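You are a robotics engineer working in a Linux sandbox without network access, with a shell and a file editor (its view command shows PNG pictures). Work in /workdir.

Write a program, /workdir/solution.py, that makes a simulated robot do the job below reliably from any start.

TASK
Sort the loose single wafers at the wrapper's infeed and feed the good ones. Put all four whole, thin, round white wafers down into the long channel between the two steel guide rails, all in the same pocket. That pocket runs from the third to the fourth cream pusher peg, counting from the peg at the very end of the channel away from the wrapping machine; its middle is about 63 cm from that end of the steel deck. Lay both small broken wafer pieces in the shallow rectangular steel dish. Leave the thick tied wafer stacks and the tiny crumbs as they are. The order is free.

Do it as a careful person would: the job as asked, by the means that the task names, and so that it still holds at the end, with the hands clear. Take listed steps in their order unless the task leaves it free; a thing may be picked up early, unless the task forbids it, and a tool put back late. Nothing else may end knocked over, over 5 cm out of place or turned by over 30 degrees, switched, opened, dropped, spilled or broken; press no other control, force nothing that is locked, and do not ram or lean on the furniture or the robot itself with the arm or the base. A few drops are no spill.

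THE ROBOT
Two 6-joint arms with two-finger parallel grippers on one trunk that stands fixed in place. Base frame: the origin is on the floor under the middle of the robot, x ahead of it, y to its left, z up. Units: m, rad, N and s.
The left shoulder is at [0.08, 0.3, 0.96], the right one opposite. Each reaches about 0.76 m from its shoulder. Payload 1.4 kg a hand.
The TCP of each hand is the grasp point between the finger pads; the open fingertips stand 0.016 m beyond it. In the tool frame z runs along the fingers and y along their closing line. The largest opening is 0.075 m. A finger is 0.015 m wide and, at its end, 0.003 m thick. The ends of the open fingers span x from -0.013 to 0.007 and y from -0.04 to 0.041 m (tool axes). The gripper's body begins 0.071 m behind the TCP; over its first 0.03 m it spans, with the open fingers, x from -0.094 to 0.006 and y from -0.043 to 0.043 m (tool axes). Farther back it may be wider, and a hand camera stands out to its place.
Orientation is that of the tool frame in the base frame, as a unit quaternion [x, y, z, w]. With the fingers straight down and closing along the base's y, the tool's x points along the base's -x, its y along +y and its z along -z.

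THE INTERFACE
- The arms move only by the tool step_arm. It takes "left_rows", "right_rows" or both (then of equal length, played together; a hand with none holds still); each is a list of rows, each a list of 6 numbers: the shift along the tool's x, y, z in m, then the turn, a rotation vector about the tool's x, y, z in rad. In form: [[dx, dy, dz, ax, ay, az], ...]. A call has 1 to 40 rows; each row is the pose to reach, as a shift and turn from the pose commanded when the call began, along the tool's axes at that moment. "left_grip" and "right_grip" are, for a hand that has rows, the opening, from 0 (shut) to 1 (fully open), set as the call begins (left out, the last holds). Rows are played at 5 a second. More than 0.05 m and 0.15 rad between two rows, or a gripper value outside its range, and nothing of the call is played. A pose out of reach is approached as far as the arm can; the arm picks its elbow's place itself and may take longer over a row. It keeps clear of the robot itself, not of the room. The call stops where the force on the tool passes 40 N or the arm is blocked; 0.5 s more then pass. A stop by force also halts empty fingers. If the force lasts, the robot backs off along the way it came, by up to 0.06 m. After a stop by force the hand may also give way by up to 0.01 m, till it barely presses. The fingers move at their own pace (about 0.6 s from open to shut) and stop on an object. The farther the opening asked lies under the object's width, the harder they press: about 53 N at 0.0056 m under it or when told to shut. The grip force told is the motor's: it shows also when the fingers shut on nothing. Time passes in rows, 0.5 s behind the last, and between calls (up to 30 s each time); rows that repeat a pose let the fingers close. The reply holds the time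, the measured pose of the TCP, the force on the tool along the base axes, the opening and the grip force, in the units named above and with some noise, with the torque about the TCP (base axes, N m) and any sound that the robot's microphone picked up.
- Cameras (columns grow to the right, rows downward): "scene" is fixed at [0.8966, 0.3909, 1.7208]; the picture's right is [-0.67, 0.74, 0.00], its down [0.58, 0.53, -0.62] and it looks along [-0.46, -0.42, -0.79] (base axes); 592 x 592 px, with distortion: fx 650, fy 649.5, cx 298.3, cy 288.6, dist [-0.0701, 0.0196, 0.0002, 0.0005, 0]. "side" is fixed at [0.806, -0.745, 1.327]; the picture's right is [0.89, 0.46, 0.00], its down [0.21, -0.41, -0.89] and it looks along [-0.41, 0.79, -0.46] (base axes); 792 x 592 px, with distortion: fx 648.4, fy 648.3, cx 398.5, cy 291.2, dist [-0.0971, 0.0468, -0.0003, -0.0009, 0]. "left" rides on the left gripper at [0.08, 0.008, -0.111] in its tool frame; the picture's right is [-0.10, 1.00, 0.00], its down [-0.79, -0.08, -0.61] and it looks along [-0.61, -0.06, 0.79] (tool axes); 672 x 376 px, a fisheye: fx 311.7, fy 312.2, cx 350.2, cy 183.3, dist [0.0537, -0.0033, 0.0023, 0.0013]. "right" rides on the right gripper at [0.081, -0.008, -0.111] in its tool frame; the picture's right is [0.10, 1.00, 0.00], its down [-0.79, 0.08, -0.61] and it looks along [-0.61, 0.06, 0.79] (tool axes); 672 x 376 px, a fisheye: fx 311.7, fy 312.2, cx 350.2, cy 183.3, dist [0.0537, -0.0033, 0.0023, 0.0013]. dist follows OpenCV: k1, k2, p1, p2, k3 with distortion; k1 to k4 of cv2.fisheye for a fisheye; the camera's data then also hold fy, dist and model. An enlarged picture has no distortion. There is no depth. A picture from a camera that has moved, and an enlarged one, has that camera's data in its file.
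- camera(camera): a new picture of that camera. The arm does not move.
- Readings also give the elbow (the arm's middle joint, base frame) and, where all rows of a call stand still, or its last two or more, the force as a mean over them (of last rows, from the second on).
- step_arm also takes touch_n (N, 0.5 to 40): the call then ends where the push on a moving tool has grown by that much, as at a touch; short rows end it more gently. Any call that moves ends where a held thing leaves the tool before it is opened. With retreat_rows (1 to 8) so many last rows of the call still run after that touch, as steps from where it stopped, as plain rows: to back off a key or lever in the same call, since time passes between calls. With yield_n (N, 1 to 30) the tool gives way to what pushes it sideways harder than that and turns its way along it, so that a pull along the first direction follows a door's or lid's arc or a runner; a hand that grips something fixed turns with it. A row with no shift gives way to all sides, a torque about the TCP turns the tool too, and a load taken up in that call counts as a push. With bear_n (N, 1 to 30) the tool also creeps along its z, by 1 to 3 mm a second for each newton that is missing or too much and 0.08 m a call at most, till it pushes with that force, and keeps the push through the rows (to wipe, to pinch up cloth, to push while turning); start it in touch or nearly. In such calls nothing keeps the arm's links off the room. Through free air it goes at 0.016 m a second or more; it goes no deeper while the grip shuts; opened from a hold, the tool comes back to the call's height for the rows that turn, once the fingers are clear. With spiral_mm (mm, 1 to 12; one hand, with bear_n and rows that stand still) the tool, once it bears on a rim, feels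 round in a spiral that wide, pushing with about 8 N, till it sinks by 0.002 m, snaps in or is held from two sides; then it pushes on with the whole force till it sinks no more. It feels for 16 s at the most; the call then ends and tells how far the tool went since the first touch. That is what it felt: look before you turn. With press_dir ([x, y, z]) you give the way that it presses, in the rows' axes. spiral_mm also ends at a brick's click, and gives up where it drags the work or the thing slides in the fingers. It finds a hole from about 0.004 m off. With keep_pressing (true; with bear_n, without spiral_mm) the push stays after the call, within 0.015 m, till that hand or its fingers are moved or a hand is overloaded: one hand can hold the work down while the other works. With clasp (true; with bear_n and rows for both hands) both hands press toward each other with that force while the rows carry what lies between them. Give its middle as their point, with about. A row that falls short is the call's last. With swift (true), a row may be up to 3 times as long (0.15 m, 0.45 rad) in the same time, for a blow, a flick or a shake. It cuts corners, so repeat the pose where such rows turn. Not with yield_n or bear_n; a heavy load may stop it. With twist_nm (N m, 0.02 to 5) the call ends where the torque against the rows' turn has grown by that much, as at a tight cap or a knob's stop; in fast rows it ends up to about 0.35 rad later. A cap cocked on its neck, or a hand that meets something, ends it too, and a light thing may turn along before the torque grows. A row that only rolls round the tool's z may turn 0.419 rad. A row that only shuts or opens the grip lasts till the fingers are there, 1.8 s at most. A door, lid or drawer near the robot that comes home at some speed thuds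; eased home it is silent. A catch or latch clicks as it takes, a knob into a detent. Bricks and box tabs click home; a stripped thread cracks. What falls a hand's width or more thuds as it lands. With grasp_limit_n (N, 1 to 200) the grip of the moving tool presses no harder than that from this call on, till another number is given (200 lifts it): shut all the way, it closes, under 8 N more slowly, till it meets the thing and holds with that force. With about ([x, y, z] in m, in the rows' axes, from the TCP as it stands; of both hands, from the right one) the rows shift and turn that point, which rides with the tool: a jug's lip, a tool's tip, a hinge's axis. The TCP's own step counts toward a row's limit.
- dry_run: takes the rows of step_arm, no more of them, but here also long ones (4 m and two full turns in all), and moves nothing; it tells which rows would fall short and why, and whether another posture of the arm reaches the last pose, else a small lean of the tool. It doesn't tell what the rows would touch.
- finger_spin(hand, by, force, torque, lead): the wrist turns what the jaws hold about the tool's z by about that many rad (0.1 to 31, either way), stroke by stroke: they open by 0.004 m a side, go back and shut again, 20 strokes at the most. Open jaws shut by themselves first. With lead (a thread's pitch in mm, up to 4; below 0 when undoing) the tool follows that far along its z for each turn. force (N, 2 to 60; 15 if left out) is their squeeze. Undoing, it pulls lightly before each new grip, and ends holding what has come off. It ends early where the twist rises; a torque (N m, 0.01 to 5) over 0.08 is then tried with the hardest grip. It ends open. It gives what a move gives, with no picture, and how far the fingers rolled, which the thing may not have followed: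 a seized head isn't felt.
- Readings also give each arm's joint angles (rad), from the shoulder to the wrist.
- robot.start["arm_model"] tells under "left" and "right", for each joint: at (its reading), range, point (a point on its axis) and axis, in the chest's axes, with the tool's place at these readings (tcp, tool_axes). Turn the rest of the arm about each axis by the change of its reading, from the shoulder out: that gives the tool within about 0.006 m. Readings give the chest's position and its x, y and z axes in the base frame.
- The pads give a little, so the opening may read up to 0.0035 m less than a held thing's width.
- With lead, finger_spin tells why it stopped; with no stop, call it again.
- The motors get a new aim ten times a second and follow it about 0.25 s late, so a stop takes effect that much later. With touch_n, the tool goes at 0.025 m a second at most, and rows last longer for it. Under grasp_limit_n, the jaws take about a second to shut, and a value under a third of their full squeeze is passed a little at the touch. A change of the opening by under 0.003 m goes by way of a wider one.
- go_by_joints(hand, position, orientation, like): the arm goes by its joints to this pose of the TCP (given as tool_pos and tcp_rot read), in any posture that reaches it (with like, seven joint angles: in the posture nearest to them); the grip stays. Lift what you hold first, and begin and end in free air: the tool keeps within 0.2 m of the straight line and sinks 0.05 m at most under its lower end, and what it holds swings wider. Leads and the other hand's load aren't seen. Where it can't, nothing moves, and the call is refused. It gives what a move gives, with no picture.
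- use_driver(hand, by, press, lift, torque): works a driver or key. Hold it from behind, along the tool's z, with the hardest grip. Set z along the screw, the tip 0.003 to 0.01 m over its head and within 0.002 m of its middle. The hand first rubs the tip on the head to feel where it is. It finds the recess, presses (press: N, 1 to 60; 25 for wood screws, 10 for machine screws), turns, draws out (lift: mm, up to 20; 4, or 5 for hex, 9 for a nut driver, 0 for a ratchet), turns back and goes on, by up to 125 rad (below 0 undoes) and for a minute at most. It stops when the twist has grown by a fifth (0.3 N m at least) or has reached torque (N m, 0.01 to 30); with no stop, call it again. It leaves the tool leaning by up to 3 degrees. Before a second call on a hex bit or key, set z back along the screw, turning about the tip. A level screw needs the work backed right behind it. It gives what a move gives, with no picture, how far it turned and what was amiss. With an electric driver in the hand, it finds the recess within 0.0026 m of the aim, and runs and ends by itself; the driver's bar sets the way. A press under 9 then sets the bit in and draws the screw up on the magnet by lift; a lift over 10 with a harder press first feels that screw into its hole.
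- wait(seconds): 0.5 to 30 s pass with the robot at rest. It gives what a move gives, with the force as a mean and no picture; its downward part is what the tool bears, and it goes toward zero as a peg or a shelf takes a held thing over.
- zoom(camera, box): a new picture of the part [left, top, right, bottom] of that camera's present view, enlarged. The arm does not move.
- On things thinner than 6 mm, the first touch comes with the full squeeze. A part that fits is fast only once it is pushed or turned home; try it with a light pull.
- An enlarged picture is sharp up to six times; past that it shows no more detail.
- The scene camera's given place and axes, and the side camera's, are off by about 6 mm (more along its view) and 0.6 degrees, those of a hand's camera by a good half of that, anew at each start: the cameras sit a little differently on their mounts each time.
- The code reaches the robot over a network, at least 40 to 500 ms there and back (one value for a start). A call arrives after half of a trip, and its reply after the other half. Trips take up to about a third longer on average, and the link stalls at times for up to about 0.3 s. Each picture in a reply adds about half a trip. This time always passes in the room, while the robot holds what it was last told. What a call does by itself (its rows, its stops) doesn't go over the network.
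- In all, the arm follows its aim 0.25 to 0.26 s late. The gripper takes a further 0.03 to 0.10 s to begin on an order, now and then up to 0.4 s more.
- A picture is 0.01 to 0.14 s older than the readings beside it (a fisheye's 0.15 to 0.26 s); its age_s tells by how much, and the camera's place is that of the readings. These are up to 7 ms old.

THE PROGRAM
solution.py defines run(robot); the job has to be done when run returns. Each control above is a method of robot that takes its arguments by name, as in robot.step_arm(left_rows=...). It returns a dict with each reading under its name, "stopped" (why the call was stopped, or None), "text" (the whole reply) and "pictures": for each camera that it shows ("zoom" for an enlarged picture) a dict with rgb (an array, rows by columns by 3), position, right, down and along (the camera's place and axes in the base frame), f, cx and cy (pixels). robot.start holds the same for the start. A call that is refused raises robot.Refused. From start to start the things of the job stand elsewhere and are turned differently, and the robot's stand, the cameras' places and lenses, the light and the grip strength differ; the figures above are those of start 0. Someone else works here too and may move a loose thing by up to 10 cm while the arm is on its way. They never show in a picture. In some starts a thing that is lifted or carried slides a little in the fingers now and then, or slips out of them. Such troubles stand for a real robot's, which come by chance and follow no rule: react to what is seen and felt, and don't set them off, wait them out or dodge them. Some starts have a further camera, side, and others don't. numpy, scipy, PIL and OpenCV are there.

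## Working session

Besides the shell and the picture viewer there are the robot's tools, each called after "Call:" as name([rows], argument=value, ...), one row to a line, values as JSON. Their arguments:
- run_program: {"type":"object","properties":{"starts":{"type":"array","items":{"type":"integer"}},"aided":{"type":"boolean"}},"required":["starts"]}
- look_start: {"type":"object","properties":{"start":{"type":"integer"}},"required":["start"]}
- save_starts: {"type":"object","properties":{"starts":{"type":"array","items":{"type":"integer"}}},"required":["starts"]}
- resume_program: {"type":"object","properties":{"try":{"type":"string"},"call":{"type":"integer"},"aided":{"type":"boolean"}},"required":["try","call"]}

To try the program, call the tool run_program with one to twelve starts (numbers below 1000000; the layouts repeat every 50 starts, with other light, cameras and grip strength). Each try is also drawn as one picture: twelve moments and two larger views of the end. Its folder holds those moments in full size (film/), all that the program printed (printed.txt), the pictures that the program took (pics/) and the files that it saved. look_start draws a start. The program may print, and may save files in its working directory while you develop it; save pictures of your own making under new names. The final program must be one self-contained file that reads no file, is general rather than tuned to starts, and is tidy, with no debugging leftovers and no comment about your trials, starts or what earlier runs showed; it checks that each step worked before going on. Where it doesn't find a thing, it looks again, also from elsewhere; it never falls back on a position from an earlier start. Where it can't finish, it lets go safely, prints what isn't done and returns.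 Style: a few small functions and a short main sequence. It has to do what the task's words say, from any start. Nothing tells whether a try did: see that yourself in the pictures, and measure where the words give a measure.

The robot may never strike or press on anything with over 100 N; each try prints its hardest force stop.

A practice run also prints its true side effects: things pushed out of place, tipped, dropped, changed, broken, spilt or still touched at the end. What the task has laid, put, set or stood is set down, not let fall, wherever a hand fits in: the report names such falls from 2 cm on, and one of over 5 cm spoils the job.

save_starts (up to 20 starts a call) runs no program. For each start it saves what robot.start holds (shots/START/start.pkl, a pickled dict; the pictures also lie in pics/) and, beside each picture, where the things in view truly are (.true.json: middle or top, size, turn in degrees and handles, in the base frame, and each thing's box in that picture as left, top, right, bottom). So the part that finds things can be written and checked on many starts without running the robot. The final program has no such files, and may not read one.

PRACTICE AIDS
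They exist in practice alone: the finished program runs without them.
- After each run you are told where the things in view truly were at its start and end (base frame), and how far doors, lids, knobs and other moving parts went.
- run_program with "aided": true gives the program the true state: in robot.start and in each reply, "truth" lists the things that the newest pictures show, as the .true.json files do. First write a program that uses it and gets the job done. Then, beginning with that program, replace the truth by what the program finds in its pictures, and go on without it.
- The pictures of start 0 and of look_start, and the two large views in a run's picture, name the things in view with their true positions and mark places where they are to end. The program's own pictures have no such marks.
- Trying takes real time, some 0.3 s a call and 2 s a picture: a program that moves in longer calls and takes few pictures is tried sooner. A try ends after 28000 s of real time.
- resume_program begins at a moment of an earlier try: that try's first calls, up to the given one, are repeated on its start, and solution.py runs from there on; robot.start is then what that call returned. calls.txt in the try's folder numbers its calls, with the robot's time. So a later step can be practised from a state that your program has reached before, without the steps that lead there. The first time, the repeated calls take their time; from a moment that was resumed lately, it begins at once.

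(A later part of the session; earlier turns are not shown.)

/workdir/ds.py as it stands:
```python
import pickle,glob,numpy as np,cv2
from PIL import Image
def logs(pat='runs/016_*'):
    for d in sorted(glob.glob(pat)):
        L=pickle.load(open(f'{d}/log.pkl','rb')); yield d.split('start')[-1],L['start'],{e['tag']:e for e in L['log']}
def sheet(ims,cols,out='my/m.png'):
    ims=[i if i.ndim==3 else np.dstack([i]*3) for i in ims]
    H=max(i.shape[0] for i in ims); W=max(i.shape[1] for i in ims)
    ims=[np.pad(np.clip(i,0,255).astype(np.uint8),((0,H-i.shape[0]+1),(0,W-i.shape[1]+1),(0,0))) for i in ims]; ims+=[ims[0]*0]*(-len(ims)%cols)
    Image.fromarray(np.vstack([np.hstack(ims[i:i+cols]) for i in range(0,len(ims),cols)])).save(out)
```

```bash
cd /workdir && cat src/p6_*.py src/p7_*.py; cat dbg.py
```

```text
# ---------------------------------------------------------------- moving

class Missed(Exception):
    """A thing was not where it had been seen, was not gripped, or left the fingers."""


def facing(yaw, tilt):
    """Tool axes with level jaws, the fingers leaning by tilt from straight down toward the heading yaw."""
    return turn(yaw * UP) @ turn([0, -tilt, 0]) @ np.diag([-1.0, 1.0, -1.0])


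def heading(yaw):
    return np.array([np.cos(yaw), np.sin(yaw), 0.0])


def at_height(place, z):
    return np.append(place[:2], z)


class Arm:
    """An arm, steered by the lower corner of its fingertips and turned as its yaw and tilt say. Its readings are off
    by an error (a shift in the base's axes and a turn in the tool's), which is learnt from its pictures."""

    def __init__(self, robot, side):
        self.robot, self.side = robot, side
        self.shoulder = np.array([0.06, 0.3 if side == "left" else -0.3, 0.96])
        self.error, self.prior, self.doubt = np.zeros(6), np.zeros(6), FIRST_DOUBT
        self.mount, self.open_views, self.learnt_twist = np.zeros(3), [], np.inf
        self.yaw, self.tilt, self.load = 0.0, 0.0, 0.0
        self.read(robot.start)
        self.home = self.tip

    def read(self, reply):
        self.read_tcp = np.array(reply[self.side + "_tool_pos"])
        self.read_tool = Rotation.from_quat(reply[self.side + "_tcp_rot"]).as_matrix()
        self.opening, self.stopped = reply[self.side + "_gripper_width"], reply.get("stopped")

    @property
    def tool(self):
        return self.read_tool @ turn(self.error[3:])

    @property
    def tip(self):
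        return self.read_tcp + self.error[:3] + self.tool @ TIP

    @property
    def twist(self):
        """How far the hand is turned out of the arm's plane. The error changes with it."""
        return self.yaw - self.bearing(self.tip)

    def bearing(self, place):
        return np.arctan2(*(place - self.shoulder)[1::-1])

    def easy_yaw(self, place):
        return self.bearing(place) / 2

    def reaches(self, tip, tool):
        """Whether the pose leaves the elbow short of straight and the wrist short of its stop."""
        raw = tool @ turn(-self.error[3:])
        joint = tip - tool @ TIP - self.error[:3] - raw @ [0.0438, 0, 0.1665] - self.shoulder
        link = np.arctan2(raw[2, 2], raw[:, 2] @ heading(np.arctan2(joint[1], joint[0])))
        out, up = length(joint[:2]) - 0.02 - 0.074 * np.cos(link), joint[2] - 0.074 * np.sin(link)
        span = np.hypot(out, up)
        return span < 0.509 and np.arctan2(up, out) - np.arccos((span ** 2 - 0.0062) / (0.504 * span)) - link < 1.72

    def least_tilt(self, tip, yaw, least):
        """The least tilt, from the given one on, with which a place is reached; infinite if there is none."""
        tilts = np.arange(least, np.radians(78), np.radians(0.5))
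        return next((tilt for tilt in tilts if self.reaches(tip, facing(yaw, tilt))), np.inf)

    def step(self, shift, spin, pace, rest, **options):
        """Moves on from the last command by a shift and a turn in the base's axes, and checks that the load is held."""
        way = np.concatenate([self.read_tool.T @ shift, self.read_tool.T @ spin])
        count = int(min(max(length(shift) / pace, length(spin) / 0.12), 39 - rest)) + 1
        options[self.side + "_rows"] = [(way * min(1, (row + 1) / count)).tolist() for row in range(count + rest)]
        self.read(self.robot.step_arm(**options))
        if self.opening < self.load:
            self.load = 0.0
            raise Missed("it left the fingers")

    def steer(self, tip, pace=0.04, rest=1):
        """One step toward a place, with more tilt where the reach needs it."""
        tilt = self.least_tilt(tip, self.yaw, self.tilt)
        tool = facing(self.yaw, tilt if tilt < np.inf else self.tilt)
        spin = Rotation.from_matrix(tool @ self.tool.T).as_rotvec()
        self.step(tip - self.tip - (tool - self.tool) @ TIP, spin, pace, rest)

    def move(self, tip, within=0.01, pace=0.04):
        """Goes to a place, and makes up for what the soft joints fall short by."""
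        for _ in range(4):
            self.steer(tip, pace, rest=2)
            if length(tip - self.tip) < within:
                break

    def feel(self, place, way, doubt=0.01):
        """Creeps along a way until the hand bears lightly on something. Tells whether that is near the given place."""
        for _ in range(5):
            before = self.tip
            self.step(0 * UP, 0 * UP, 1, 8, bear_n=TOUCH_FORCE, press_dir=(self.read_tool.T @ way).tolist())
            beyond = (self.tip - place) @ way
            if beyond > doubt or ((self.tip - before) @ way < 0.012 and not self.stopped):
                break
        return abs(beyond) < doubt

    def glide(self, place):
        """Goes to a place on the surface that the fingertips rest on. They would jam on it, so they keep just clear."""
        self.steer(self.tip + 0.005 * UP)
        for _ in range(24):
            miss, height = at_height(place - self.tip, 0), self.tip[2] - place[2]
            if length(miss) < 0.0012:
                break
            stride = min(1, 0.004 / length(miss)) if 0.0005 < height < 0.0032 else 0
            self.steer(self.tip + stride * miss + (0.0018 - height) * UP)
        self.feel(place, -UP)

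    def grip(self, opening, force=OPEN_FORCE, rest=7):
        self.load = 0.0
        self.step(0 * UP, 0 * UP, 1, rest, grasp_limit_n=force, **{self.side + "_grip": min(opening / OPEN, 1.0)})

    def hold(self, width):
        """Closes to somewhat under a width, so that a miss pushes nothing far, and checks that the fingers stop short."""
        self.grip(width - 0.009, WAFER_FORCE if width > 0.06 else PIECE_FORCE, 12)
        if not width - 0.005 < self.opening < width + 0.005:
            raise Missed("the fingers did not get it")
        self.load = width - 0.0075

    def withdraw(self):
        """Lets go where the hand is, rises clear of the rails and the dish, and opens."""
        held = self.opening
        self.grip(held + 0.01)
        if self.opening < min(held + 0.005, OPEN - 0.0007):   # the jaws can stick on so short a way
            self.grip(held - 0.009)
            self.grip(held + 0.01)
        self.move(at_height(self.tip, max(self.tip[2], RAIL_TOP + 0.03)), pace=0.01)
        if self.opening < OPEN - 0.001:
            self.grip(OPEN)

    def picture(self):
        for _ in range(4):   # a picture is older than the readings, so the arm has to be at rest
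            before = self.tip
            self.read(self.robot.wait(seconds=0.5))
            if length(self.tip - before) < 0.001:
                break
        picture = self.robot.camera(camera=self.side)["pictures"][self.side]
        view = HandView(picture, self.read_tcp, self.read_tool)
        if len(self.open_views) < 3 and self.opening > OPEN - 0.001:
            self.open_views.append(view)
            self.mount = find_mount(self.open_views)
        return view.correct(self.error, self.mount)


# ---------------------------------------------------------------- keeping track

class Unfinished(Exception):
    """Something that the job needs cannot be found."""


class Table:
    """What is known of the infeed: the pocket, the dish, and the loose wafers, which also serve as landmarks."""

    def __init__(self, front):
        self.pocket, self.dish, self.wafers = None, None, []
        self.low, self.high = (front + 0.03, -0.6), (front + 0.26, 0.65)

    def forget(self, place):
        self.wafers = [wafer for wafer in self.wafers if length(wafer - place) > 0.04]

    def from_dish(self, place):
        """How far outside the dish's rim a place lies."""
        if self.dish is None:
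            return np.inf
        middle, yaw = self.dish
        return np.max(np.abs((place - middle) @ turn(yaw * UP))[:2] - DISH_HALF)

    def on_deck(self, place):
        """Whether a place lies on the open deck, short of the dish, whose glare can pass for a wafer."""
        return self.dish is None or (self.from_dish(place) > 0 and place[1] < self.dish[0][1])

    def room(self, place, own):
        """How far a place on the deck is from the dish, the rail and the wafers, but for the one to be picked."""
        wafers = [length((place - wafer)[:2]) - RADIUS for wafer in self.wafers if length(wafer - own) > 0.02]
        return min(self.from_dish(place) - 0.008, self.pocket[0] - RAIL_OUTER - 0.015 - place[0], *wafers)


def look(arm, table):
    """Takes a picture, corrects the arm by the wafers in it and notes where they lie. Returns it and them."""
    view, change = arm.picture(), min(abs(arm.twist - arm.learnt_twist), 1)
    arm.doubt = LATER_DOUBT + change * (FIRST_DOUBT - LATER_DOUBT)
    for lost in (True, False, False) if change > 0.5 else (False, False):
        wafers = [wafer for wafer in find_wafers(view, table.low, table.high, DECK + THICKNESS) if table.on_deck(wafer[0])]
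        known = [(index, place) for index, wafer in enumerate(wafers) for place in table.wafers
                 if not lost and length(place - wafer[0]) < 0.04]
        middles, _ = fit_error(arm, view, wafers, known)
    for middle in middles:
        if all(length(middle - place) > 0.005 for place in table.wafers):
            table.forget(middle)
            table.wafers.append(middle)
    if len(middles) > 1:
        arm.learnt_twist = arm.twist
    arm.prior = arm.error
    return view, middles


def rise_to(arm, x, y, z=1.06, tilt=20):
    """Takes the hand to a place high over the deck's front edge, from where its camera overlooks the deck."""
    arm.yaw, arm.tilt = 0.0, np.radians(tilt)
    arm.move(np.array([x, y, z]))


def park(arm):
    rise_to(arm, *arm.home[:2])


def find_pocket(arm):
    """Surveys the wafers and the row of pegs, from one place after another."""
    for y in (-0.25, -0.2, -0.3, -0.15, -0.35):
        table = Table(arm.home[0])
        rise_to(arm, arm.home[0] + 0.02, y + 0.05)
        view, wafers = look(arm, table)
        if len(wafers) < 2:
            continue
        rise_to(arm, arm.home[0] + 0.12, y - 0.05, 1.12, tilt=30)
        far, row = arm.picture(), np.median(wafers, 0)[0]
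        pegs = find_pegs(far, (row + 0.08, -0.9), (row + 0.32, 0.3))
        if pegs is None:
            continue
        arm.prior, arm.doubt = np.zeros(6), FIRST_DOUBT
        wafers = find_wafers(view, table.low, table.high, DECK + THICKNESS)
        table.wafers, pegs = fit_error(arm, view, wafers, pegs=(far, pegs))
        arm.prior = arm.error
        x, y, _ = pegs.mean(0)
        table.pocket = np.array([x, y + PEG_PITCH / 2, DECK])
        table.low, table.high = (x - DECK_FRONT - 0.02, -0.6), (x - RAIL_OUTER, 0.65)
        return table
    raise Unfinished("the pocket was not found")


def overlook(arm, table, offset):
    """Looks at the deck from above, so far along it from the pocket."""
    rise_to(arm, table.pocket[0] - 0.335, table.pocket[1] + offset)
    return look(arm, table)


# ---------------------------------------------------------------- picking and setting down

def hover(arm, table, place, yaw):
    """Looks at a place on the deck from close by."""
    arm.yaw, arm.tilt = yaw, np.radians(25)
    arm.move(place - 0.035 * heading(arm.yaw) + 0.045 * UP)
    return look(arm, table)


def plan_grip(arm, table, outline, through, least):
    """Yaw, tilt, place and width of a grip with room for the fingertips, on a line through a wafer's middle or a
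    piece's apex. It has to meet the outline at its outermost points: on slanting edges a thin thing squirts out."""
    middle, plans = outline.mean(0), []
    for swing in np.radians(range(-56, 57, 4)):
        yaw = arm.easy_yaw(middle) + swing
        along, across, _ = ((outline - through) @ turn(yaw * UP)).T
        width, chord = np.ptp(across), np.ptp(across[np.abs(along) < 0.0012])
        place = through + turn(yaw * UP) @ [-0.001, across.min() + width / 2, 0]
        tilt = arm.least_tilt(place + 0.015 * UP, yaw, least)
        reach = min(width + 0.02, OPEN) / 2 + 0.003
        corners = [place + turn(yaw * UP) @ [x, y, 0] for x in (-0.015, 0.005) for y in (-reach, reach)]
        room = min(table.room(corner, middle) for corner in corners)
        grip = 2 * (width - chord) + 70 * along.mean() ** 2
        ease = 0.003 * abs(swing) + 0.015 * (tilt - least) + 2 * max(0.006 - room, 0)
        plans.append((grip + ease, yaw, tilt, place, width))
    _, yaw, tilt, place, width = min(plans, key=lambda plan: plan[0])
    if tilt > np.radians(52):
        raise Missed("it is out of reach")
    return yaw, tilt, place, width


def rehearse(arm, table, yaw, tilt, place):
    """Learns the arm's error for a grip, from a look at the wafers with the wrist turned just as far."""
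    twist = yaw - arm.bearing(place)
    if table.wafers and abs(twist - arm.learnt_twist) > 0.15:
        beside = max(wafer[1] for wafer in table.wafers) + 0.05 - 0.07 * twist
        stand = np.array([table.pocket[0] - 0.36, max(beside, -0.04), 1.0])
        arm.yaw, arm.tilt = arm.bearing(stand) + twist, tilt
        arm.move(stand)
        look(arm, table)


def pick(arm, outline, yaw, tilt, place, width):
    """Grips a thin thing with the fingertips down on the deck, and lifts it. A whole wafer leaves the open fingers
    no room to come down beside it, so they come down short of it and glide in."""
    arm.yaw, arm.tilt = yaw, min(arm.least_tilt(place + 0.015 * UP, yaw, tilt), tilt + 0.15)
    start = place - (0.022 if width > 0.06 else 0) * heading(yaw)
    if width < 0.06:
        arm.move(start + 0.045 * UP)
        arm.grip(width + 0.02)
    arm.move(start + 0.012 * UP, 0.004, 0.008)
    if not arm.feel(start - THICKNESS * UP, -UP):
        raise Missed("the fingertips did not find the deck")
    for _ in range(5):
        seen = follow(arm.picture(), outline, arm.tip[2] - TIP_ROUNDING + THICKNESS)
        if seen is None:
            raise Missed("it is no longer there")
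        place, outline = at_height(place + seen[0] - outline[0], arm.tip[2]), seen
        if length((place - arm.tip) @ turn(yaw * UP) / [0.0015, 0.003, 1]) < 1:
            break
        arm.glide(place)
    note("pinch", place)
    arm.hold(width)
    arm.move(arm.tip + 0.02 * UP, pace=0.008)
    note("lift")


def set_down(arm, spot, clear):
    """Carries the load at a clear height to a spot on the deck or in the dish, and lets go once it rests there."""
    arm.move(at_height(arm.tip, clear), pace=0.015)
    arm.yaw = arm.easy_yaw(spot)
    arm.move(at_height(spot, clear), pace=0.025)
    note("overdish")
    arm.move(spot + 0.014 * UP, 0.004, 0.01)
    arm.feel(spot, -UP)
    note("set")
    arm.withdraw()


# ---------------------------------------------------------------- the broken pieces

def loose_pieces(view, table):
    """The pieces in a picture that lie on the deck, outside the dish."""
    pieces = find_pieces(view, table.low, table.high, DECK + THICKNESS)
    return [(middle, outline) for middle, outline in pieces
            if table.on_deck(middle) and all(length(middle - wafer) > RADIUS for wafer in table.wafers)]


def seek_piece(arm, table, expected):
    """Finds the dish and a piece outside it. While one is expected, it looks from one place after another."""
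    table.dish, x, y = None, *table.pocket[:2]
    for offset in (0.32, 0.24, 0.4, 0.16, 0.05):
        view, _ = overlook(arm, table, offset)
        if table.dish is None:
            table.dish = find_dish(view, (x - 0.28, y + 0.1), (x - 0.15, y + 0.6))
            table.wafers = [wafer for wafer in table.wafers if table.on_deck(wafer)]
        pieces = loose_pieces(view, table) if table.dish else []
        if pieces:
            return max((middle for middle, _ in pieces), key=lambda middle: middle[1])
        if table.dish and not expected:
            break
    return None


def bin_piece(arm, table, place, side):
    view, _ = hover(arm, table, place, arm.easy_yaw(place))
    outline = next((outline for middle, outline in loose_pieces(view, table) if length(middle - place) < 0.025), None)
    if outline is None:
        raise Missed("it is no longer there")
    plan = plan_grip(arm, table, outline, find_apex(outline), np.radians(18))
    rehearse(arm, table, *plan[:3])
    pick(arm, outline, *plan)
    middle, yaw = table.dish
    set_down(arm, at_height(middle, DISH_FLOOR) + side * 0.035 * heading(yaw + np.pi / 2), DISH_RIM + 0.04)


def clear_pieces(arm, table):
    """Lays the broken pieces in the dish. Returns how many are left over."""
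    left = PIECES
    overlook(arm, table, 0.16)
    for _ in range(PIECES + RETRIES):
        place = seek_piece(arm, table, left > 0)
        if place is None:
            break
        try:
            bin_piece(arm, table, place, (-1) ** left)
            left -= 1
        except Missed as miss:
            print(f"Trying a piece again: {miss}.")
            arm.withdraw()
    park(arm)
    return max(left, place is not None)


# ---------------------------------------------------------------- the whole wafers

def plan_release(arm, pocket):
    """The pose in which the arm gets the fingertips deepest into the pocket, past the near rail's edge and with
    the camera clear of the deck. Returns the fingertips' place, the yaw and the tilt."""
    plans = [(np.inf, pocket + UP, 0, 0)]
    for aside, yaw, tilt in itertools.product((0, 0.028), np.radians(range(-24, 25, 3)), np.radians(range(55, 72))):
        edge = RAIL_TOP - (RAIL_INNER - SHORT_OF_MIDDLE - 0.039 * abs(np.sin(yaw))) / np.cos(yaw) / np.tan(tilt)
        camera = DECK + 0.026 + 0.076 * np.sin(tilt) - 0.142 * np.cos(tilt)
        tip = at_height(pocket + [-SHORT_OF_MIDDLE, aside * np.sign(arm.shoulder[1]), 0], max(edge, camera))
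        if arm.reaches(tip, facing(yaw, tilt)):
            plans.append((tip[2] + 0.005 * abs(yaw) + 0.03 * aside, tip, yaw, tilt))
    return min(plans, key=lambda plan: plan[0])[1:]


def feel_channel(arm, spot, yaw):
    """The x of the channel's middle, from a light touch of the shut fingertips on the near rail's outer face."""
    arm.yaw, arm.tilt = yaw, np.radians(55)
    lead = RAIL_OUTER + 0.013 * np.cos(arm.tilt) * np.cos(yaw)
    face = np.array([spot[0] + SHORT_OF_MIDDLE - lead, spot[1], 0.906])
    arm.move(face + [-0.04, 0, 0.05])
    arm.grip(0)
    arm.move(face - [0.033, 0, 0], 0.005, 0.02)
    felt, middle = arm.feel(face, heading(0), 0.025), arm.tip[0] + lead
    arm.move(face + [-0.04, 0, 0.03])
    arm.grip(OPEN)
    if not felt:
        raise Unfinished("the guide rail was not felt")
    return middle


def pick_wafer(arm, table, place, least):
    _, seen = hover(arm, table, place, plan_grip(arm, table, place + RIM, place, least)[0])
    table.forget(place)
    seen = [middle for middle in seen if length(middle - place) < 0.02]
    if not seen:
        raise Missed("it is no longer there")
    pick(arm, seen[0] + RIM, *plan_grip(arm, table, seen[0] + RIM, seen[0], least))


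def hand_over(helper, arm, table, place):
    """Has the other arm lay a wafer where the arm that feeds the pocket can pick it."""
    spot = np.array([table.pocket[0] - 0.215, 0.02 * np.sign(arm.shoulder[1]), DECK])
    park(arm)
    try:
        pick_wafer(helper, table, place, helper.least_tilt(spot, helper.easy_yaw(spot), np.radians(25)))
        set_down(helper, spot, DECK + 0.025)
    except Missed:
        helper.withdraw()
    overlook(helper, table, -table.pocket[1])
    park(helper)


def lay_wafer(arm, tip, yaw, tilt):
    """Takes the wafer over the rail and down into the channel, its near edge first: aslant it has room to spare."""
    over = at_height(tip, RAIL_TOP + 0.03)
    before = over - [RAIL_OUTER + RADIUS + 0.015, 0, 0]
    arm.yaw = yaw
    arm.move(at_height(before, DECK + 0.025), pace=0.025)
    arm.tilt = tilt
    arm.move(before, pace=0.025)
    note("held")
    arm.move(over, 0.003, 0.025)
    note("over")
    arm.move(at_height(tip, RAIL_TOP + 0.005), 0.003, 0.01)
    arm.move(tip + 0.008 * UP, 0.003, 0.005)
    arm.feel(tip, -UP)
    note("down")
    arm.withdraw()
    arm.move(before)
    note("away")


def seek_wafers(arms, table, expected):
    """Looks over the deck for wafers; while one is expected, from one place after another."""
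    for arm in arms:
        for y in (0.05, 0.3, 0.17)[:2 + expected]:
            if not table.wafers and (expected or arm is arms[0] or arm.side == "right"):
                overlook(arm, table, y * np.sign(arm.shoulder[1]) - table.pocket[1])
        park(arm)


def feed_wafers(arms, table):
    """Lays the whole wafers in the pocket, one on another. Returns how many are left over."""
    arm, helper = sorted(arms, key=lambda arm: plan_release(arm, table.pocket)[0][2] + 0.002 * (arm.side == "left"))
    middle = feel_channel(arm, *plan_release(arm, table.pocket)[:2])
    tip, yaw, tilt = plan_release(arm, np.append(middle, table.pocket[1:]))
    error, left = arm.error, WAFERS
    note("plan", None, tip, yaw, tilt, arm)
    for _ in range(2 * WAFERS + RETRIES):
        if not table.wafers:
            seek_wafers((arm, helper), table, left > 0)
        if not table.wafers:
            break
        place = min(table.wafers, key=lambda place: abs(place[1] - tip[1]))
        if arm.least_tilt(place, arm.easy_yaw(place), 0) > np.radians(40):
            hand_over(helper, arm, table, place)
            continue
        try:
            pick_wafer(arm, table, place, tilt - np.radians(30))
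            arm.error = error
            lay_wafer(arm, tip, yaw, tilt)
            left -= 1
        except Missed as miss:
            print(f"Trying a wafer again: {miss}.")
            arm.withdraw()
    park(arm)
    return max(left, len(table.wafers))


def run(robot):
    right, left = Arm(robot, "right"), Arm(robot, "left")
    for arm in (right, left):
        park(arm)
    table = find_pocket(right)
    park(right)
    pieces = clear_pieces(left, table)
    wafers = feed_wafers((right, left), table)
    print("left over", pieces, wafers)


# ======== practice wrapper
import pickle, sys, traceback, builtins, time
OFFSETS = [0, 0, 0, 0]
_OUT = open("out.txt", "w"); _LOG = []; _S = {}
def P(*a): builtins.print(*a, file=_OUT, flush=True)
def _ang(R):
    a = Rotation.from_matrix(R @ np.diag([-1., 1, -1])).as_euler("ZXY", degrees=True); return "y%.0f t%.0f r%.1f" % (a[0], -a[2], a[1])
def print(*a): P("PRINT", *a); builtins.print(*a)
def _mm(v): return "[" + " ".join("%.1f" % (1e3 * x) for x in v) + "]"
def _where():
    f = sys._getframe(2); out = []
    while f and f.f_code.co_name != "run":
        out.append("%s" % f.f_code.co_name); last = f; f = f.f_back
    return "<".join([o for o in out if o not in ("steer", "_s", "feed_wafers", "clear_pieces", "picture", "call")][:2])
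def _truth(T, near=None, rel=0):
    out = []
    for t in T or []:
        if t["name"] in ("single sago wafer", "broken wafer"):
            c = np.array(t["centre"])
            if near is None or length(c - near) < 0.06: out.append("%s%s t%s" % (t["name"][0], _mm(c - rel if near is None else c - near), t.get("tilt")))
    return " ".join(out)
class _Proxy:
    def __init__(s, robot): s._r = robot; s.start = robot.start; s.Refused = robot.Refused; s.n = 0
    def __getattr__(s, name):
        def call(**kw):
            r = getattr(s._r, name)(**kw); s.n += 1; _S["last"] = r; _S["n"] = s.n
            if name in ("camera", "zoom"):
                a = _S.get("arms", {}).get(kw["camera"])
                e = dict(tag="%d" % s.n, where=_where(), cam=kw["camera"], pic=list(r["pictures"].values())[0], truth=r.get("truth"))
                if a: e.update(p=a.read_tcp, R=a.read_tool, error=a.error.copy(), mount=a.mount.copy(), w=a.opening)
                _LOG.append(e)
            return r
        return call
_init = Arm.__init__
def _i(self, robot, side): _init(self, robot, side); _S.setdefault("arms", {})[side] = self
Arm.__init__ = _i
_step = Arm.step
_hold = Arm.hold
def _h(self, width): P("WIDTH %.1f" % (1e3 * width)); _hold(self, width)
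Arm.hold = _h
def _s(self, shift, *a, **k):
    try: _step(self, shift, *a, **k)
    finally: _after(self, shift)
def _after(self, shift):
    r = _S["last"]; _S["arm"] = self
    extra = [l[:70] for l in r["text"].split("\n") if any(w in l for w in ("sound", "hear", "reach", "thud"))]
    for t in r.get("truth") or []:
        if t["name"] == "steel wafer dish":
            c = np.array(t["centre"])
            if length(c - _S.setdefault("dish", c)) > 0.0015: extra.append("DISH" + _mm(c - _S["dish"])); _S["dish"] = c
    P("%d %s %s by%s %s %s w%.1f F%s %s %s %s" % (_S["n"], self.side[0], _where(), "[%d %d %d]" % tuple(np.round(1e3 * shift)), _mm(self.tip), _ang(self.tool), 1e3 * self.opening,
      str(np.round(r[self.side + "_wrist_force"]).astype(int).tolist()).replace(",", ""), _truth(r.get("truth"), self.tip), "STOP " + r["stopped"] if r["stopped"] else "", extra or ""))
Arm.step = _s
_look = look
def look(arm, table, *a, **k):
    t = time.time(); out = _look(arm, table, *a, **k)
    P("%3d LOOK %s %s err%s %s mount%s seen %s (%.1fs)" % (_S["n"], arm.side[0], _where(), _mm(arm.error[:3]), np.degrees(arm.error[3:]).round(1), _mm(arm.mount), " ".join(_mm(m[:2]) for m in out[1]), time.time() - t))
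    return out
_fp = find_pocket
def find_pocket(arm):
    t = _fp(arm); P("POCKET", _mm(t.pocket), "wafers", " ".join(_mm(m[:2]) for m in t.wafers), "err", _mm(arm.error[:3]), np.degrees(arm.error[3:]).round(1)); return t
def note(tag, place=None, *more):
    if tag == "plan": P("PLAN", more[3].side, _mm(more[0] - _S["pocket"]), np.degrees(more[1:3]).round()); return
    if place is not None: P('AIM', _mm((place - _S['arm'].tip) @ turn(_S['arm'].yaw * UP)))
    if tag == "overdish" or tag == "held" and HELD: _S["arm"].picture(); _LOG[-1]["tag"] += tag
    if tag in _S.get("shots", ()):
        a = _S["arm"]; v = View(_S["robot"].start["pictures"]["scene"]); u = v.pixels(_S["pocket"] if tag == "away" else a.tip)
        _S["robot"].zoom(camera="scene", box=[float(np.clip(x, 0, 591)) for x in (u[0] - 70, u[1] - 70, u[0] + 70, u[1] + 70)]); _LOG[-1]["tag"] += tag
    P("NOTE", tag, _truth(_S["last"].get("truth"), _S["arm"].tip) if tag not in ("over", "down", "open", "away") else _truth([t for t in _S["last"].get("truth") or [] if "centre" in t and t["centre"][0] > _S["pocket"][0] - .12], None, _S["pocket"]), "tip", _mm(_S["arm"].tip), "w%.1f" % (1e3 * _S["arm"].opening))
_fc = feel_channel
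def feel_channel(arm, spot, yaw):
    x = _fc(arm, spot, yaw); P("CHANNEL felt %.1f seen %.1f" % (1e3 * x, 1e3 * spot[0] + 7)); return x
_run = run
def run(robot):
    _S["robot"] = p = _Proxy(robot); _S["shots"] = SHOTS
    T = robot.start.get("truth") or []
    P("TRUTH", _truth(T), [(t["name"], t.get("top"), t.get("yaw")) for t in T if t["name"] in ("tail feed pocket", "wafer dish")])
    _S["pocket"] = np.array(([t["top"] for t in T if t["name"] == "tail feed pocket"] or [[0, 0, 0]])[0])
    try: _run(p)
    except Exception: P(traceback.format_exc()); builtins.print(traceback.format_exc()[-600:])
    pickle.dump(dict(log=_LOG, start=robot.start), open("log.pkl", "wb"))
SHOTS = ("away",); HELD = False
```

```bash
cd /workdir; cat sm.py; cat tpg.py; cat lv.py; ls runs | tail -30
```

```text
import sys,re,glob
# compact summary of a run's out.txt
for d in sorted(glob.glob(f'runs/{sys.argv[1]}_*')):
    L=open(d+'/out.txt').read().split('\n'); o=[]; n=0
    for l in L:
        m=re.match(r'(\d+) ',l)
        if m: n=m.group(1)
        if l.startswith('PRINT'): o.append(f'<{n} '+l[6:].replace('Trying a ','').replace(' again','')+'>')
        elif l.startswith('CHANNEL'): o.append(l[8:].replace('felt ','f').replace('seen ','s'))
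        elif l.startswith('PLAN'): o.append(l[5:])
        elif 'STOP' in l: o.append(f'<{n} {l.split()[2]} '+l[l.index('STOP')+13:][:60]+'>')
        elif 'DISH' in l: o.append(f'<{n} {l.split()[2]} '+l[l.index('DISH'):-2]+'>')
        elif 'out of reach' in l and 'grip<' not in l: o.append(f'<{n} reach {l.split()[2]}>')
        elif l.startswith('NOTE down'):
            w=re.findall(r's\[(\S+) (\S+) (\S+)\] t(\d+)',l)
            if w: w=max(w,key=lambda a:float(a[2])); o.append('D(%d,%d,%d t%s)'%(float(w[0]),float(w[1]),float(w[2]),w[3]))
        elif l.startswith('NOTE lift'): o.append('L'+l.split()[-1][1:])
        elif 'Error' in l: o.append(l)
    print(d[5:],n,' '.join(o))
# tpg.py NNN : peg finder on the logged far pictures
from ds import *
import sys
src=''.join(open(f).read() for f in sorted(glob.glob('src/p[0-5]*.py')))
src=src.replace("    rows = []\n    for (second","    rows = []; global SP; SP=spots\n    for (second").replace("        if abs(length(pegs[2:]","        print('    row',(pegs[:,:2]*1e3).round().tolist(),'end',length(pegs[2:].mean(0) - channel_end(view, pegs)).round(3)) if V else 0\n        if abs(length(pegs[2:]")
exec(src); V=len(sys.argv)>2
for d in sorted(glob.glob(f'runs/{sys.argv[1]}*')):
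    L=pickle.load(open(d+'/log.pkl','rb')); T=[t['top'] for t in L['start'].get('truth',[]) if t['name']=='tail feed pocket']
    if not T: continue
    T=np.array(T[0]); o=[]
    for e in L['log']:
        if e['where'].startswith('find_pocket'):
            v=HandView(e['pic'],e['p'],e['R']).correct(e['error'],e['mount']); row=T[0]-.195
            p=find_pegs(v,(row+.08,-.9),(row+.32,.3)); tilt=np.degrees(np.arccos(-e['R'][2,2]))
            o.append('t%.0f mv%.1f '%(tilt,1e3*length((e['pic']['position']-e['p'])@e['R']-[.0803,-.0083,-.1107]))+('-' if p is None else str(((p[2:].mean(0)-T)[:2]*1e3).round())+' p%.0f'%(500*length(p[3]-p[1]))))
            if V: print(e['tag'],' '.join('(%d %d:%d)'%(*(1e3*(s[0]-T))[:2],s[1]) for s in SP[:14]))
    print(d[5:],' | '.join(o))
import pickle,sys,cv2,numpy as np
from ds import sheet
# lv.py cols dir:filter ... ; crops hand pictures round the fingertips
cols=int(sys.argv[1]); ims=[]
for a in sys.argv[2:]:
    d,f=a.split(':'); L=pickle.load(open(f'runs/{d}/log.pkl','rb'))['log']
    for e in L:
        if any((k.isdigit() and e['tag']==k) or (not k.isdigit() and (k in e['tag'] or e['where'].startswith(k))) for k in f.split(',')):
            im=e['pic']['rgb']
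            if e['cam'] in('left','right') and im.shape[1]==672: im=im[::-1,::-1]; im=im[100:330,170:500] if cols>3 else cv2.resize(im,None,fx=.75,fy=.75,interpolation=cv2.INTER_AREA)
            else: im=cv2.resize(im,None,fx=(330 if cols>3 else 500)/im.shape[1],fy=(330 if cols>3 else 500)/im.shape[1],interpolation=cv2.INTER_AREA)
            im=im.copy(); cv2.putText(im,d[-2:]+' '+e['tag'],(3,14),0,0.5,(255,255,0),1); ims.append(im)
sheet(ims,cols)
028_start4
028_start6
029_start0
029_start1
029_start10
029_start2
029_start3
029_start7
029_start8
029_start9
030_start1
030_start10
030_start3
030_start9
031_start11
031_start12
031_start13
031_start14
031_start15
031_start16
031_start17
031_start18
031_start19
031_start24
032_start10
032_start11
032_start12
032_start17
032_start19
032_start24
```

```bash
cd /workdir && cat e13.py; cat tfe.py; cat pz.py; cat trx.py; python3 sm.py 031
```

```text
def _run(robot):
    right, left = Arm(robot, "right"), Arm(robot, "left")
    for arm in (right, left): park(arm)
    arm = right; table = Table(arm.home[0]); x0 = arm.home[0]
    rise_to(arm, x0 + 0.02, -0.2); look(arm, table); _LOG[-1]["tag"] = "near"
    for tag, (dx, y, z, t) in dict(A=(0.02, -0.25, 1.12, 20), B=(0.05, -0.25, 1.1, 20), C=(0.0, -0.25, 1.17, 20), D=(0.08, -0.25, 1.08, 20)).items():
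        rise_to(arm, x0 + dx, y, z, t); arm.picture(); _LOG[-1]["tag"] = tag
    rise_to(arm, x0 + 0.02, -0.2); look(arm, table); _LOG[-1]["tag"] = "near2"
    pk = _S["pocket"]
    for tag, (dx, z, t) in dict(P=(-0.06, 1.0, 40), Q=(-0.1, 1.03, 40), R=(-0.13, 1.0, 35)).items():
        rise_to(arm, pk[0] + dx, pk[1], z, t); arm.picture(); _LOG[-1]["tag"] = tag
    if pk[0] > .7 and abs(pk[1] + .073) < .01:
        arm.error = np.zeros(6)
        for t in (50, 56, 62, 68):
            for z in (0.905, 0.92):
                tool = facing(0, np.radians(t)); xs = 0.715 + 0.002 * np.arange(30)
                spin = arm.read_tool.T @ Rotation.from_matrix(tool @ arm.read_tool.T).as_rotvec()
                rows = [list(arm.read_tool.T @ (np.array([x, -0.1, z]) - tool @ TIP - arm.read_tcp)) + list(spin) for x in xs]
                P("DRY", t, z, "model", max([x for x in xs if arm.reaches(np.array([x, -0.1, z]), tool)] or [0]), robot.dry_run(right_rows=[[float(v) for v in r] for r in rows])["text"][:420])
    park(arm)
import sys,re,glob,collections,numpy as np
# progress of each feel call, by caller
out=collections.defaultdict(list)
for d in sorted(glob.glob(f'runs/{sys.argv[1]}_*')):
    prev={}; seq=None
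    for l in open(d+'/out.txt'):
        m=re.match(r'(\d+) ([lr]) (\S+) by\[.*?\] \[(\S+) (\S+) (\S+)\]',l)
        if not m: continue
        p=np.array(m.groups()[3:],float); s=m.group(2)
        if m.group(3).startswith('feel<'):
            if seq is None: seq=[]; out[m.group(3)].append(seq)
            seq.append(p-prev[s])
        else: seq=None
        prev[s]=p
for k,v in out.items():
    print(k); a=0 if 'channel' in k else 2
    print('  '+' | '.join(' '.join('%.1f'%x[a] for x in s) for s in v[:60]))
import sys,re,glob
for d in sorted(glob.glob(f'runs/{sys.argv[1]}_*')):
    L=open(d+'/out.txt').read().split('\n'); o=[]
    for i,l in enumerate(L):
        if l.startswith('NOTE pinch'):
            g=L[i+2]; k=i-2
            while not re.match(r'\d+ ',L[k]): k-=1
            j=k
            while 'move<pick' not in L[j]: j-=1
            z=lambda s:float(re.search(r'\] \[\S+ \S+ (\S+)\]',s).group(1))
            w=float(re.search(r' w([\d.]+)',g).group(1)); W=float(L[i+1].split()[1]); bad=any(x.startswith('PRINT') and 'OK' not in x for x in L[i+3:i+5])
            if W<60 or bad or len(sys.argv)>2: o.append('%s%s n%d %s aim%s w%.0f%+.1f dz%.1f'%('MISS ' if bad else '',g.split()[0],k-j,re.search(r'y\S+ t\d+',g).group(0),L[i-1][4:].rsplit(' ',1)[0]+']',W,w-W,z(g)-z(L[k])))
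    print(d[5:],' | '.join(o))
import sys,re,glob,numpy as np
# per start: pitch error, change of (true wafer - believed tip) from pick pose -> tilted -> over channel, and against the felt frame
for d in sorted(sum([glob.glob(f'runs/{r}_*') for r in sys.argv[1:]],[])):
    L=open(d+'/out.txt').read().split('\n'); err={}; rows=[]; felt=None; cur=None
    m=re.search(r"pocket', \[(\S+), (\S+),",L[0]); px=float(m.group(1))*1e3
    for l in L:
        m=re.search(r'LOOK (\w) .*?err\[(.*?)\] \[(.*?)\] mount\[(.*?)\]',l)
        if m: err[m.group(1)]=[np.array(g.split(),float) for g in m.groups()[1:]]
        m=re.search(r'^POCKET.*err \[(.*?)\] \[(.*?)\]',l)
        if m: err['r'][:2]=[np.array(g.split(),float) for g in m.groups()]
        if l.startswith('CHANNEL'): felt=float(l.split()[2]); e0=dict(err)
        m=re.match(r'\d+ (\w) move<lay_wafer by\[.*?\] \[(.*?)\] y\S+ t(\d+) .* w7[0-3]\S* F\[.*?\] (.*)',l)
        if m:
            s=[np.array(x.split(),float) for x in re.findall(r's\[(.*?)\]',m.group(4))]
            if not s: continue
            s=min(s,key=lambda v:np.linalg.norm(v)); p=np.array(m.group(2).split(),float); t=float(m.group(3)); side=m.group(1)
            if cur is None: cur={}; rows.append(cur)
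            k='a' if t<48 else 'b' if p[0]<px-100 else 'c' if p[2]>945 else 'd'
            cur[k]=(s,t)
        if l.startswith('NOTE away') or l.startswith('PRINT'): cur=None
    rows=[r for r in rows if len(r)==4]
    if not rows: continue
    M=lambda k:np.mean([r[k][0] for r in rows],0)[[0,2]]; T=lambda k:np.mean([r[k][1] for r in rows])
    print(d[5:].ljust(12),side,int(px),'pitch %4.1f'%e0[side][1][1],'mz %5.1f'%e0[side][2][2],'t%2.0f>%2.0f'%(T('a'),T('d')),'a',M('a').round(),'b-a',(M('b')-M('a')).round(),'c-b',(M('c')-M('b')).round(),'d',M('d').round(),'xerr %.1f'%(M('d')[0]+felt-px),'sd %.1f'%np.std([r['d'][0][0] for r in rows]))
031_start11 406 L31.0 L31.6 f753.3 s766.5 left [-3.7 17.2 37.7] [-9. 66.] L72.1 D(-8,10,44 t6) L72.8 D(-10,13,37 t38) L72.2 L72.9 D(-10,16,37 t36) L72.8 L72.2 D(-10,11,44 t5) <406 left over 0 0>
031_start12 493 <84 piece: the fingers did not get it.> <102 glide<pick DISH[-1.0 2.0 0.0]> <105 piece: it is no longer there.> <107 grip<withdraw DISH[2.0 1.0 0.0]> L31.0 L31.1 f759.8 s755.0 right [2.8 -14.4 51.6] [ 9. 71.] L72.4 D(-20,-14,68 t26) <279 wafer: the fingertips did not find the deck.> <286 wafer: it is no longer there.> <290 wafer: it is no longer there.> L72.3 D(-13,-13,51 t6) <341 wafer: it is no longer there.> <345 wafer: it is no longer there.> L72.9 D(-20,-14,59 t19) <423 wafer: it is no longer there.> <431 wafer: it is no longer there.> <439 wafer: it is no longer there.> <447 wafer: it is no longer there.> <455 wafer: it is no longer there.> <463 wafer: it is no longer there.> <478 wafer: it is no longer there.> <488 wafer: it is no longer there.> <493 left over 0 1>
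031_start13 298 <34 piece: the fingers did not get it.> L30.8 L31.8 f654.7 s645.4 right [-2.3 6.3 20.5] [ 0. 55.] <112 wafer: it is no longer there.> L72.5 D(-3,10,23 t31) L72.8 D(-4,9,24 t30) L72.9 D(-5,9,25 t25) L73.2 D(-3,9,32 t29) <298 left over 0 0>
031_start14 306 <55 grip<hold in row 2 (left hand): the held thing left the tool; the comm> <55 piece: the fingers did not get it.> L30.9 L31.5 f652.3 s651.7 right [-4.7 -1.9 20.5] [ 0. 55.] L72.1 D(-3,1,23 t31) L72.7 D(-5,2,23 t30) <229 wafer: it is no longer there.> L72.2 D(2,3,28 t29) L72.7 D(-2,2,32 t29) <306 left over 0 0>
031_start15 234 L30.9 L31.3 f749.1 s753.6 right [-7.9 -31.1 25.6] [ 0. 61.] L72.4 D(1,-34,27 t32) L71.9 D(1,-35,29 t33) L72.0 D(0,-34,28 t29) L72.8 D(-4,-34,27 t23) <234 left over 0 0>
031_start16 312 <43 piece: the fingers did not get it.> L31.4 <77 grip<withdraw DISH[1.0 -2.0 0.0]> L31.4 <112 grip<withdraw DISH[0.0 2.0 0.0]> f648.2 s650.7 right [-8.8 -4.8 20.5] [ 0. 55.] L73.0 D(-6,-7,25 t31) L72.7 D(-7,-8,24 t30) L72.4 D(0,-4,26 t25) <256 wafer: it is no longer there.> L72.0 D(-4,-5,26 t21) <312 left over 0 0>
031_start17 314 <33 piece: the fingers did not get it.> L30.7 L31.4 <130 grip<withdraw DISH[1.0 -2.0 0.0]> f645.1 s654.6 right [-11.9 -10.0 20.5] [ 0. 55.] L72.6 D(-2,-15,23 t32) L72.3 D(-4,-15,25 t31) L72.5 D(-4,-15,24 t23) L73.0 D(-3,-15,25 t17) <314 left over 0 0>
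031_start18 381 L30.6 L31.5 <95 grip<withdraw DISH[1.0 3.0 0.0]> f743.6 s754.2 left [-13.4 26.9 32.1] [-9. 64.] L72.5 D(-4,42,31 t31) L73.0 D(-1,41,33 t33) L72.0 L72.2 D(1,40,34 t28) L72.1 L72.1 D(3,40,33 t30) <381 left over 0 0>
031_start19 438 L30.8 <97 grip<withdraw DISH[1.0 -3.0 0.0]> <160 piece: the fingers did not get it.> L31.4 <196 grip<withdraw DISH[1.0 3.0 0.0]> f656.9 s650.4 right [-0.1 6.5 20.5] [ 0. 55.] L72.9 D(-3,15,25 t30) L72.1 D(-4,15,24 t30) L72.6 D(0,15,28 t30) <395 wafer: it is no longer there.> L72.7 D(-4,15,30 t27) <438 left over 0 0>
031_start24 339 L30.8 L31.4 f642.4 s653.9 right [-14.6 -16.4 20.5] [ 0. 55.] L72.7 D(0,-23,28 t33) <197 wafer: it is no longer there.> L72.2 D(-1,-22,27 t33) L72.7 D(-3,-24,27 t27) <286 wafer: it is no longer there.> L72.3 D(-1,-23,30 t24) <339 left over 0 0>
```

```bash
cd /workdir && python3 lv.py 3 032_start12:A,B,D 032_start24:A,B,D 032_start19:A,B,D && cat ds.py
```

```text
import pickle,glob,numpy as np,cv2
from PIL import Image
def logs(pat='runs/016_*'):
    for d in sorted(glob.glob(pat)):
        L=pickle.load(open(f'{d}/log.pkl','rb')); yield d.split('start')[-1],L['start'],{e['tag']:e for e in L['log']}
def sheet(ims,cols,out='my/m.png'):
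    ims=[i if i.ndim==3 else np.dstack([i]*3) for i in ims]
    H=max(i.shape[0] for i in ims); W=max(i.shape[1] for i in ims)
    ims=[np.pad(np.clip(i,0,255).astype(np.uint8),((0,H-i.shape[0]+1),(0,W-i.shape[1]+1),(0,0))) for i in ims]; ims+=[ims[0]*0]*(-len(ims)%cols)
    Image.fromarray(np.vstack([np.hstack(ims[i:i+cols]) for i in range(0,len(ims),cols)])).save(out)
```

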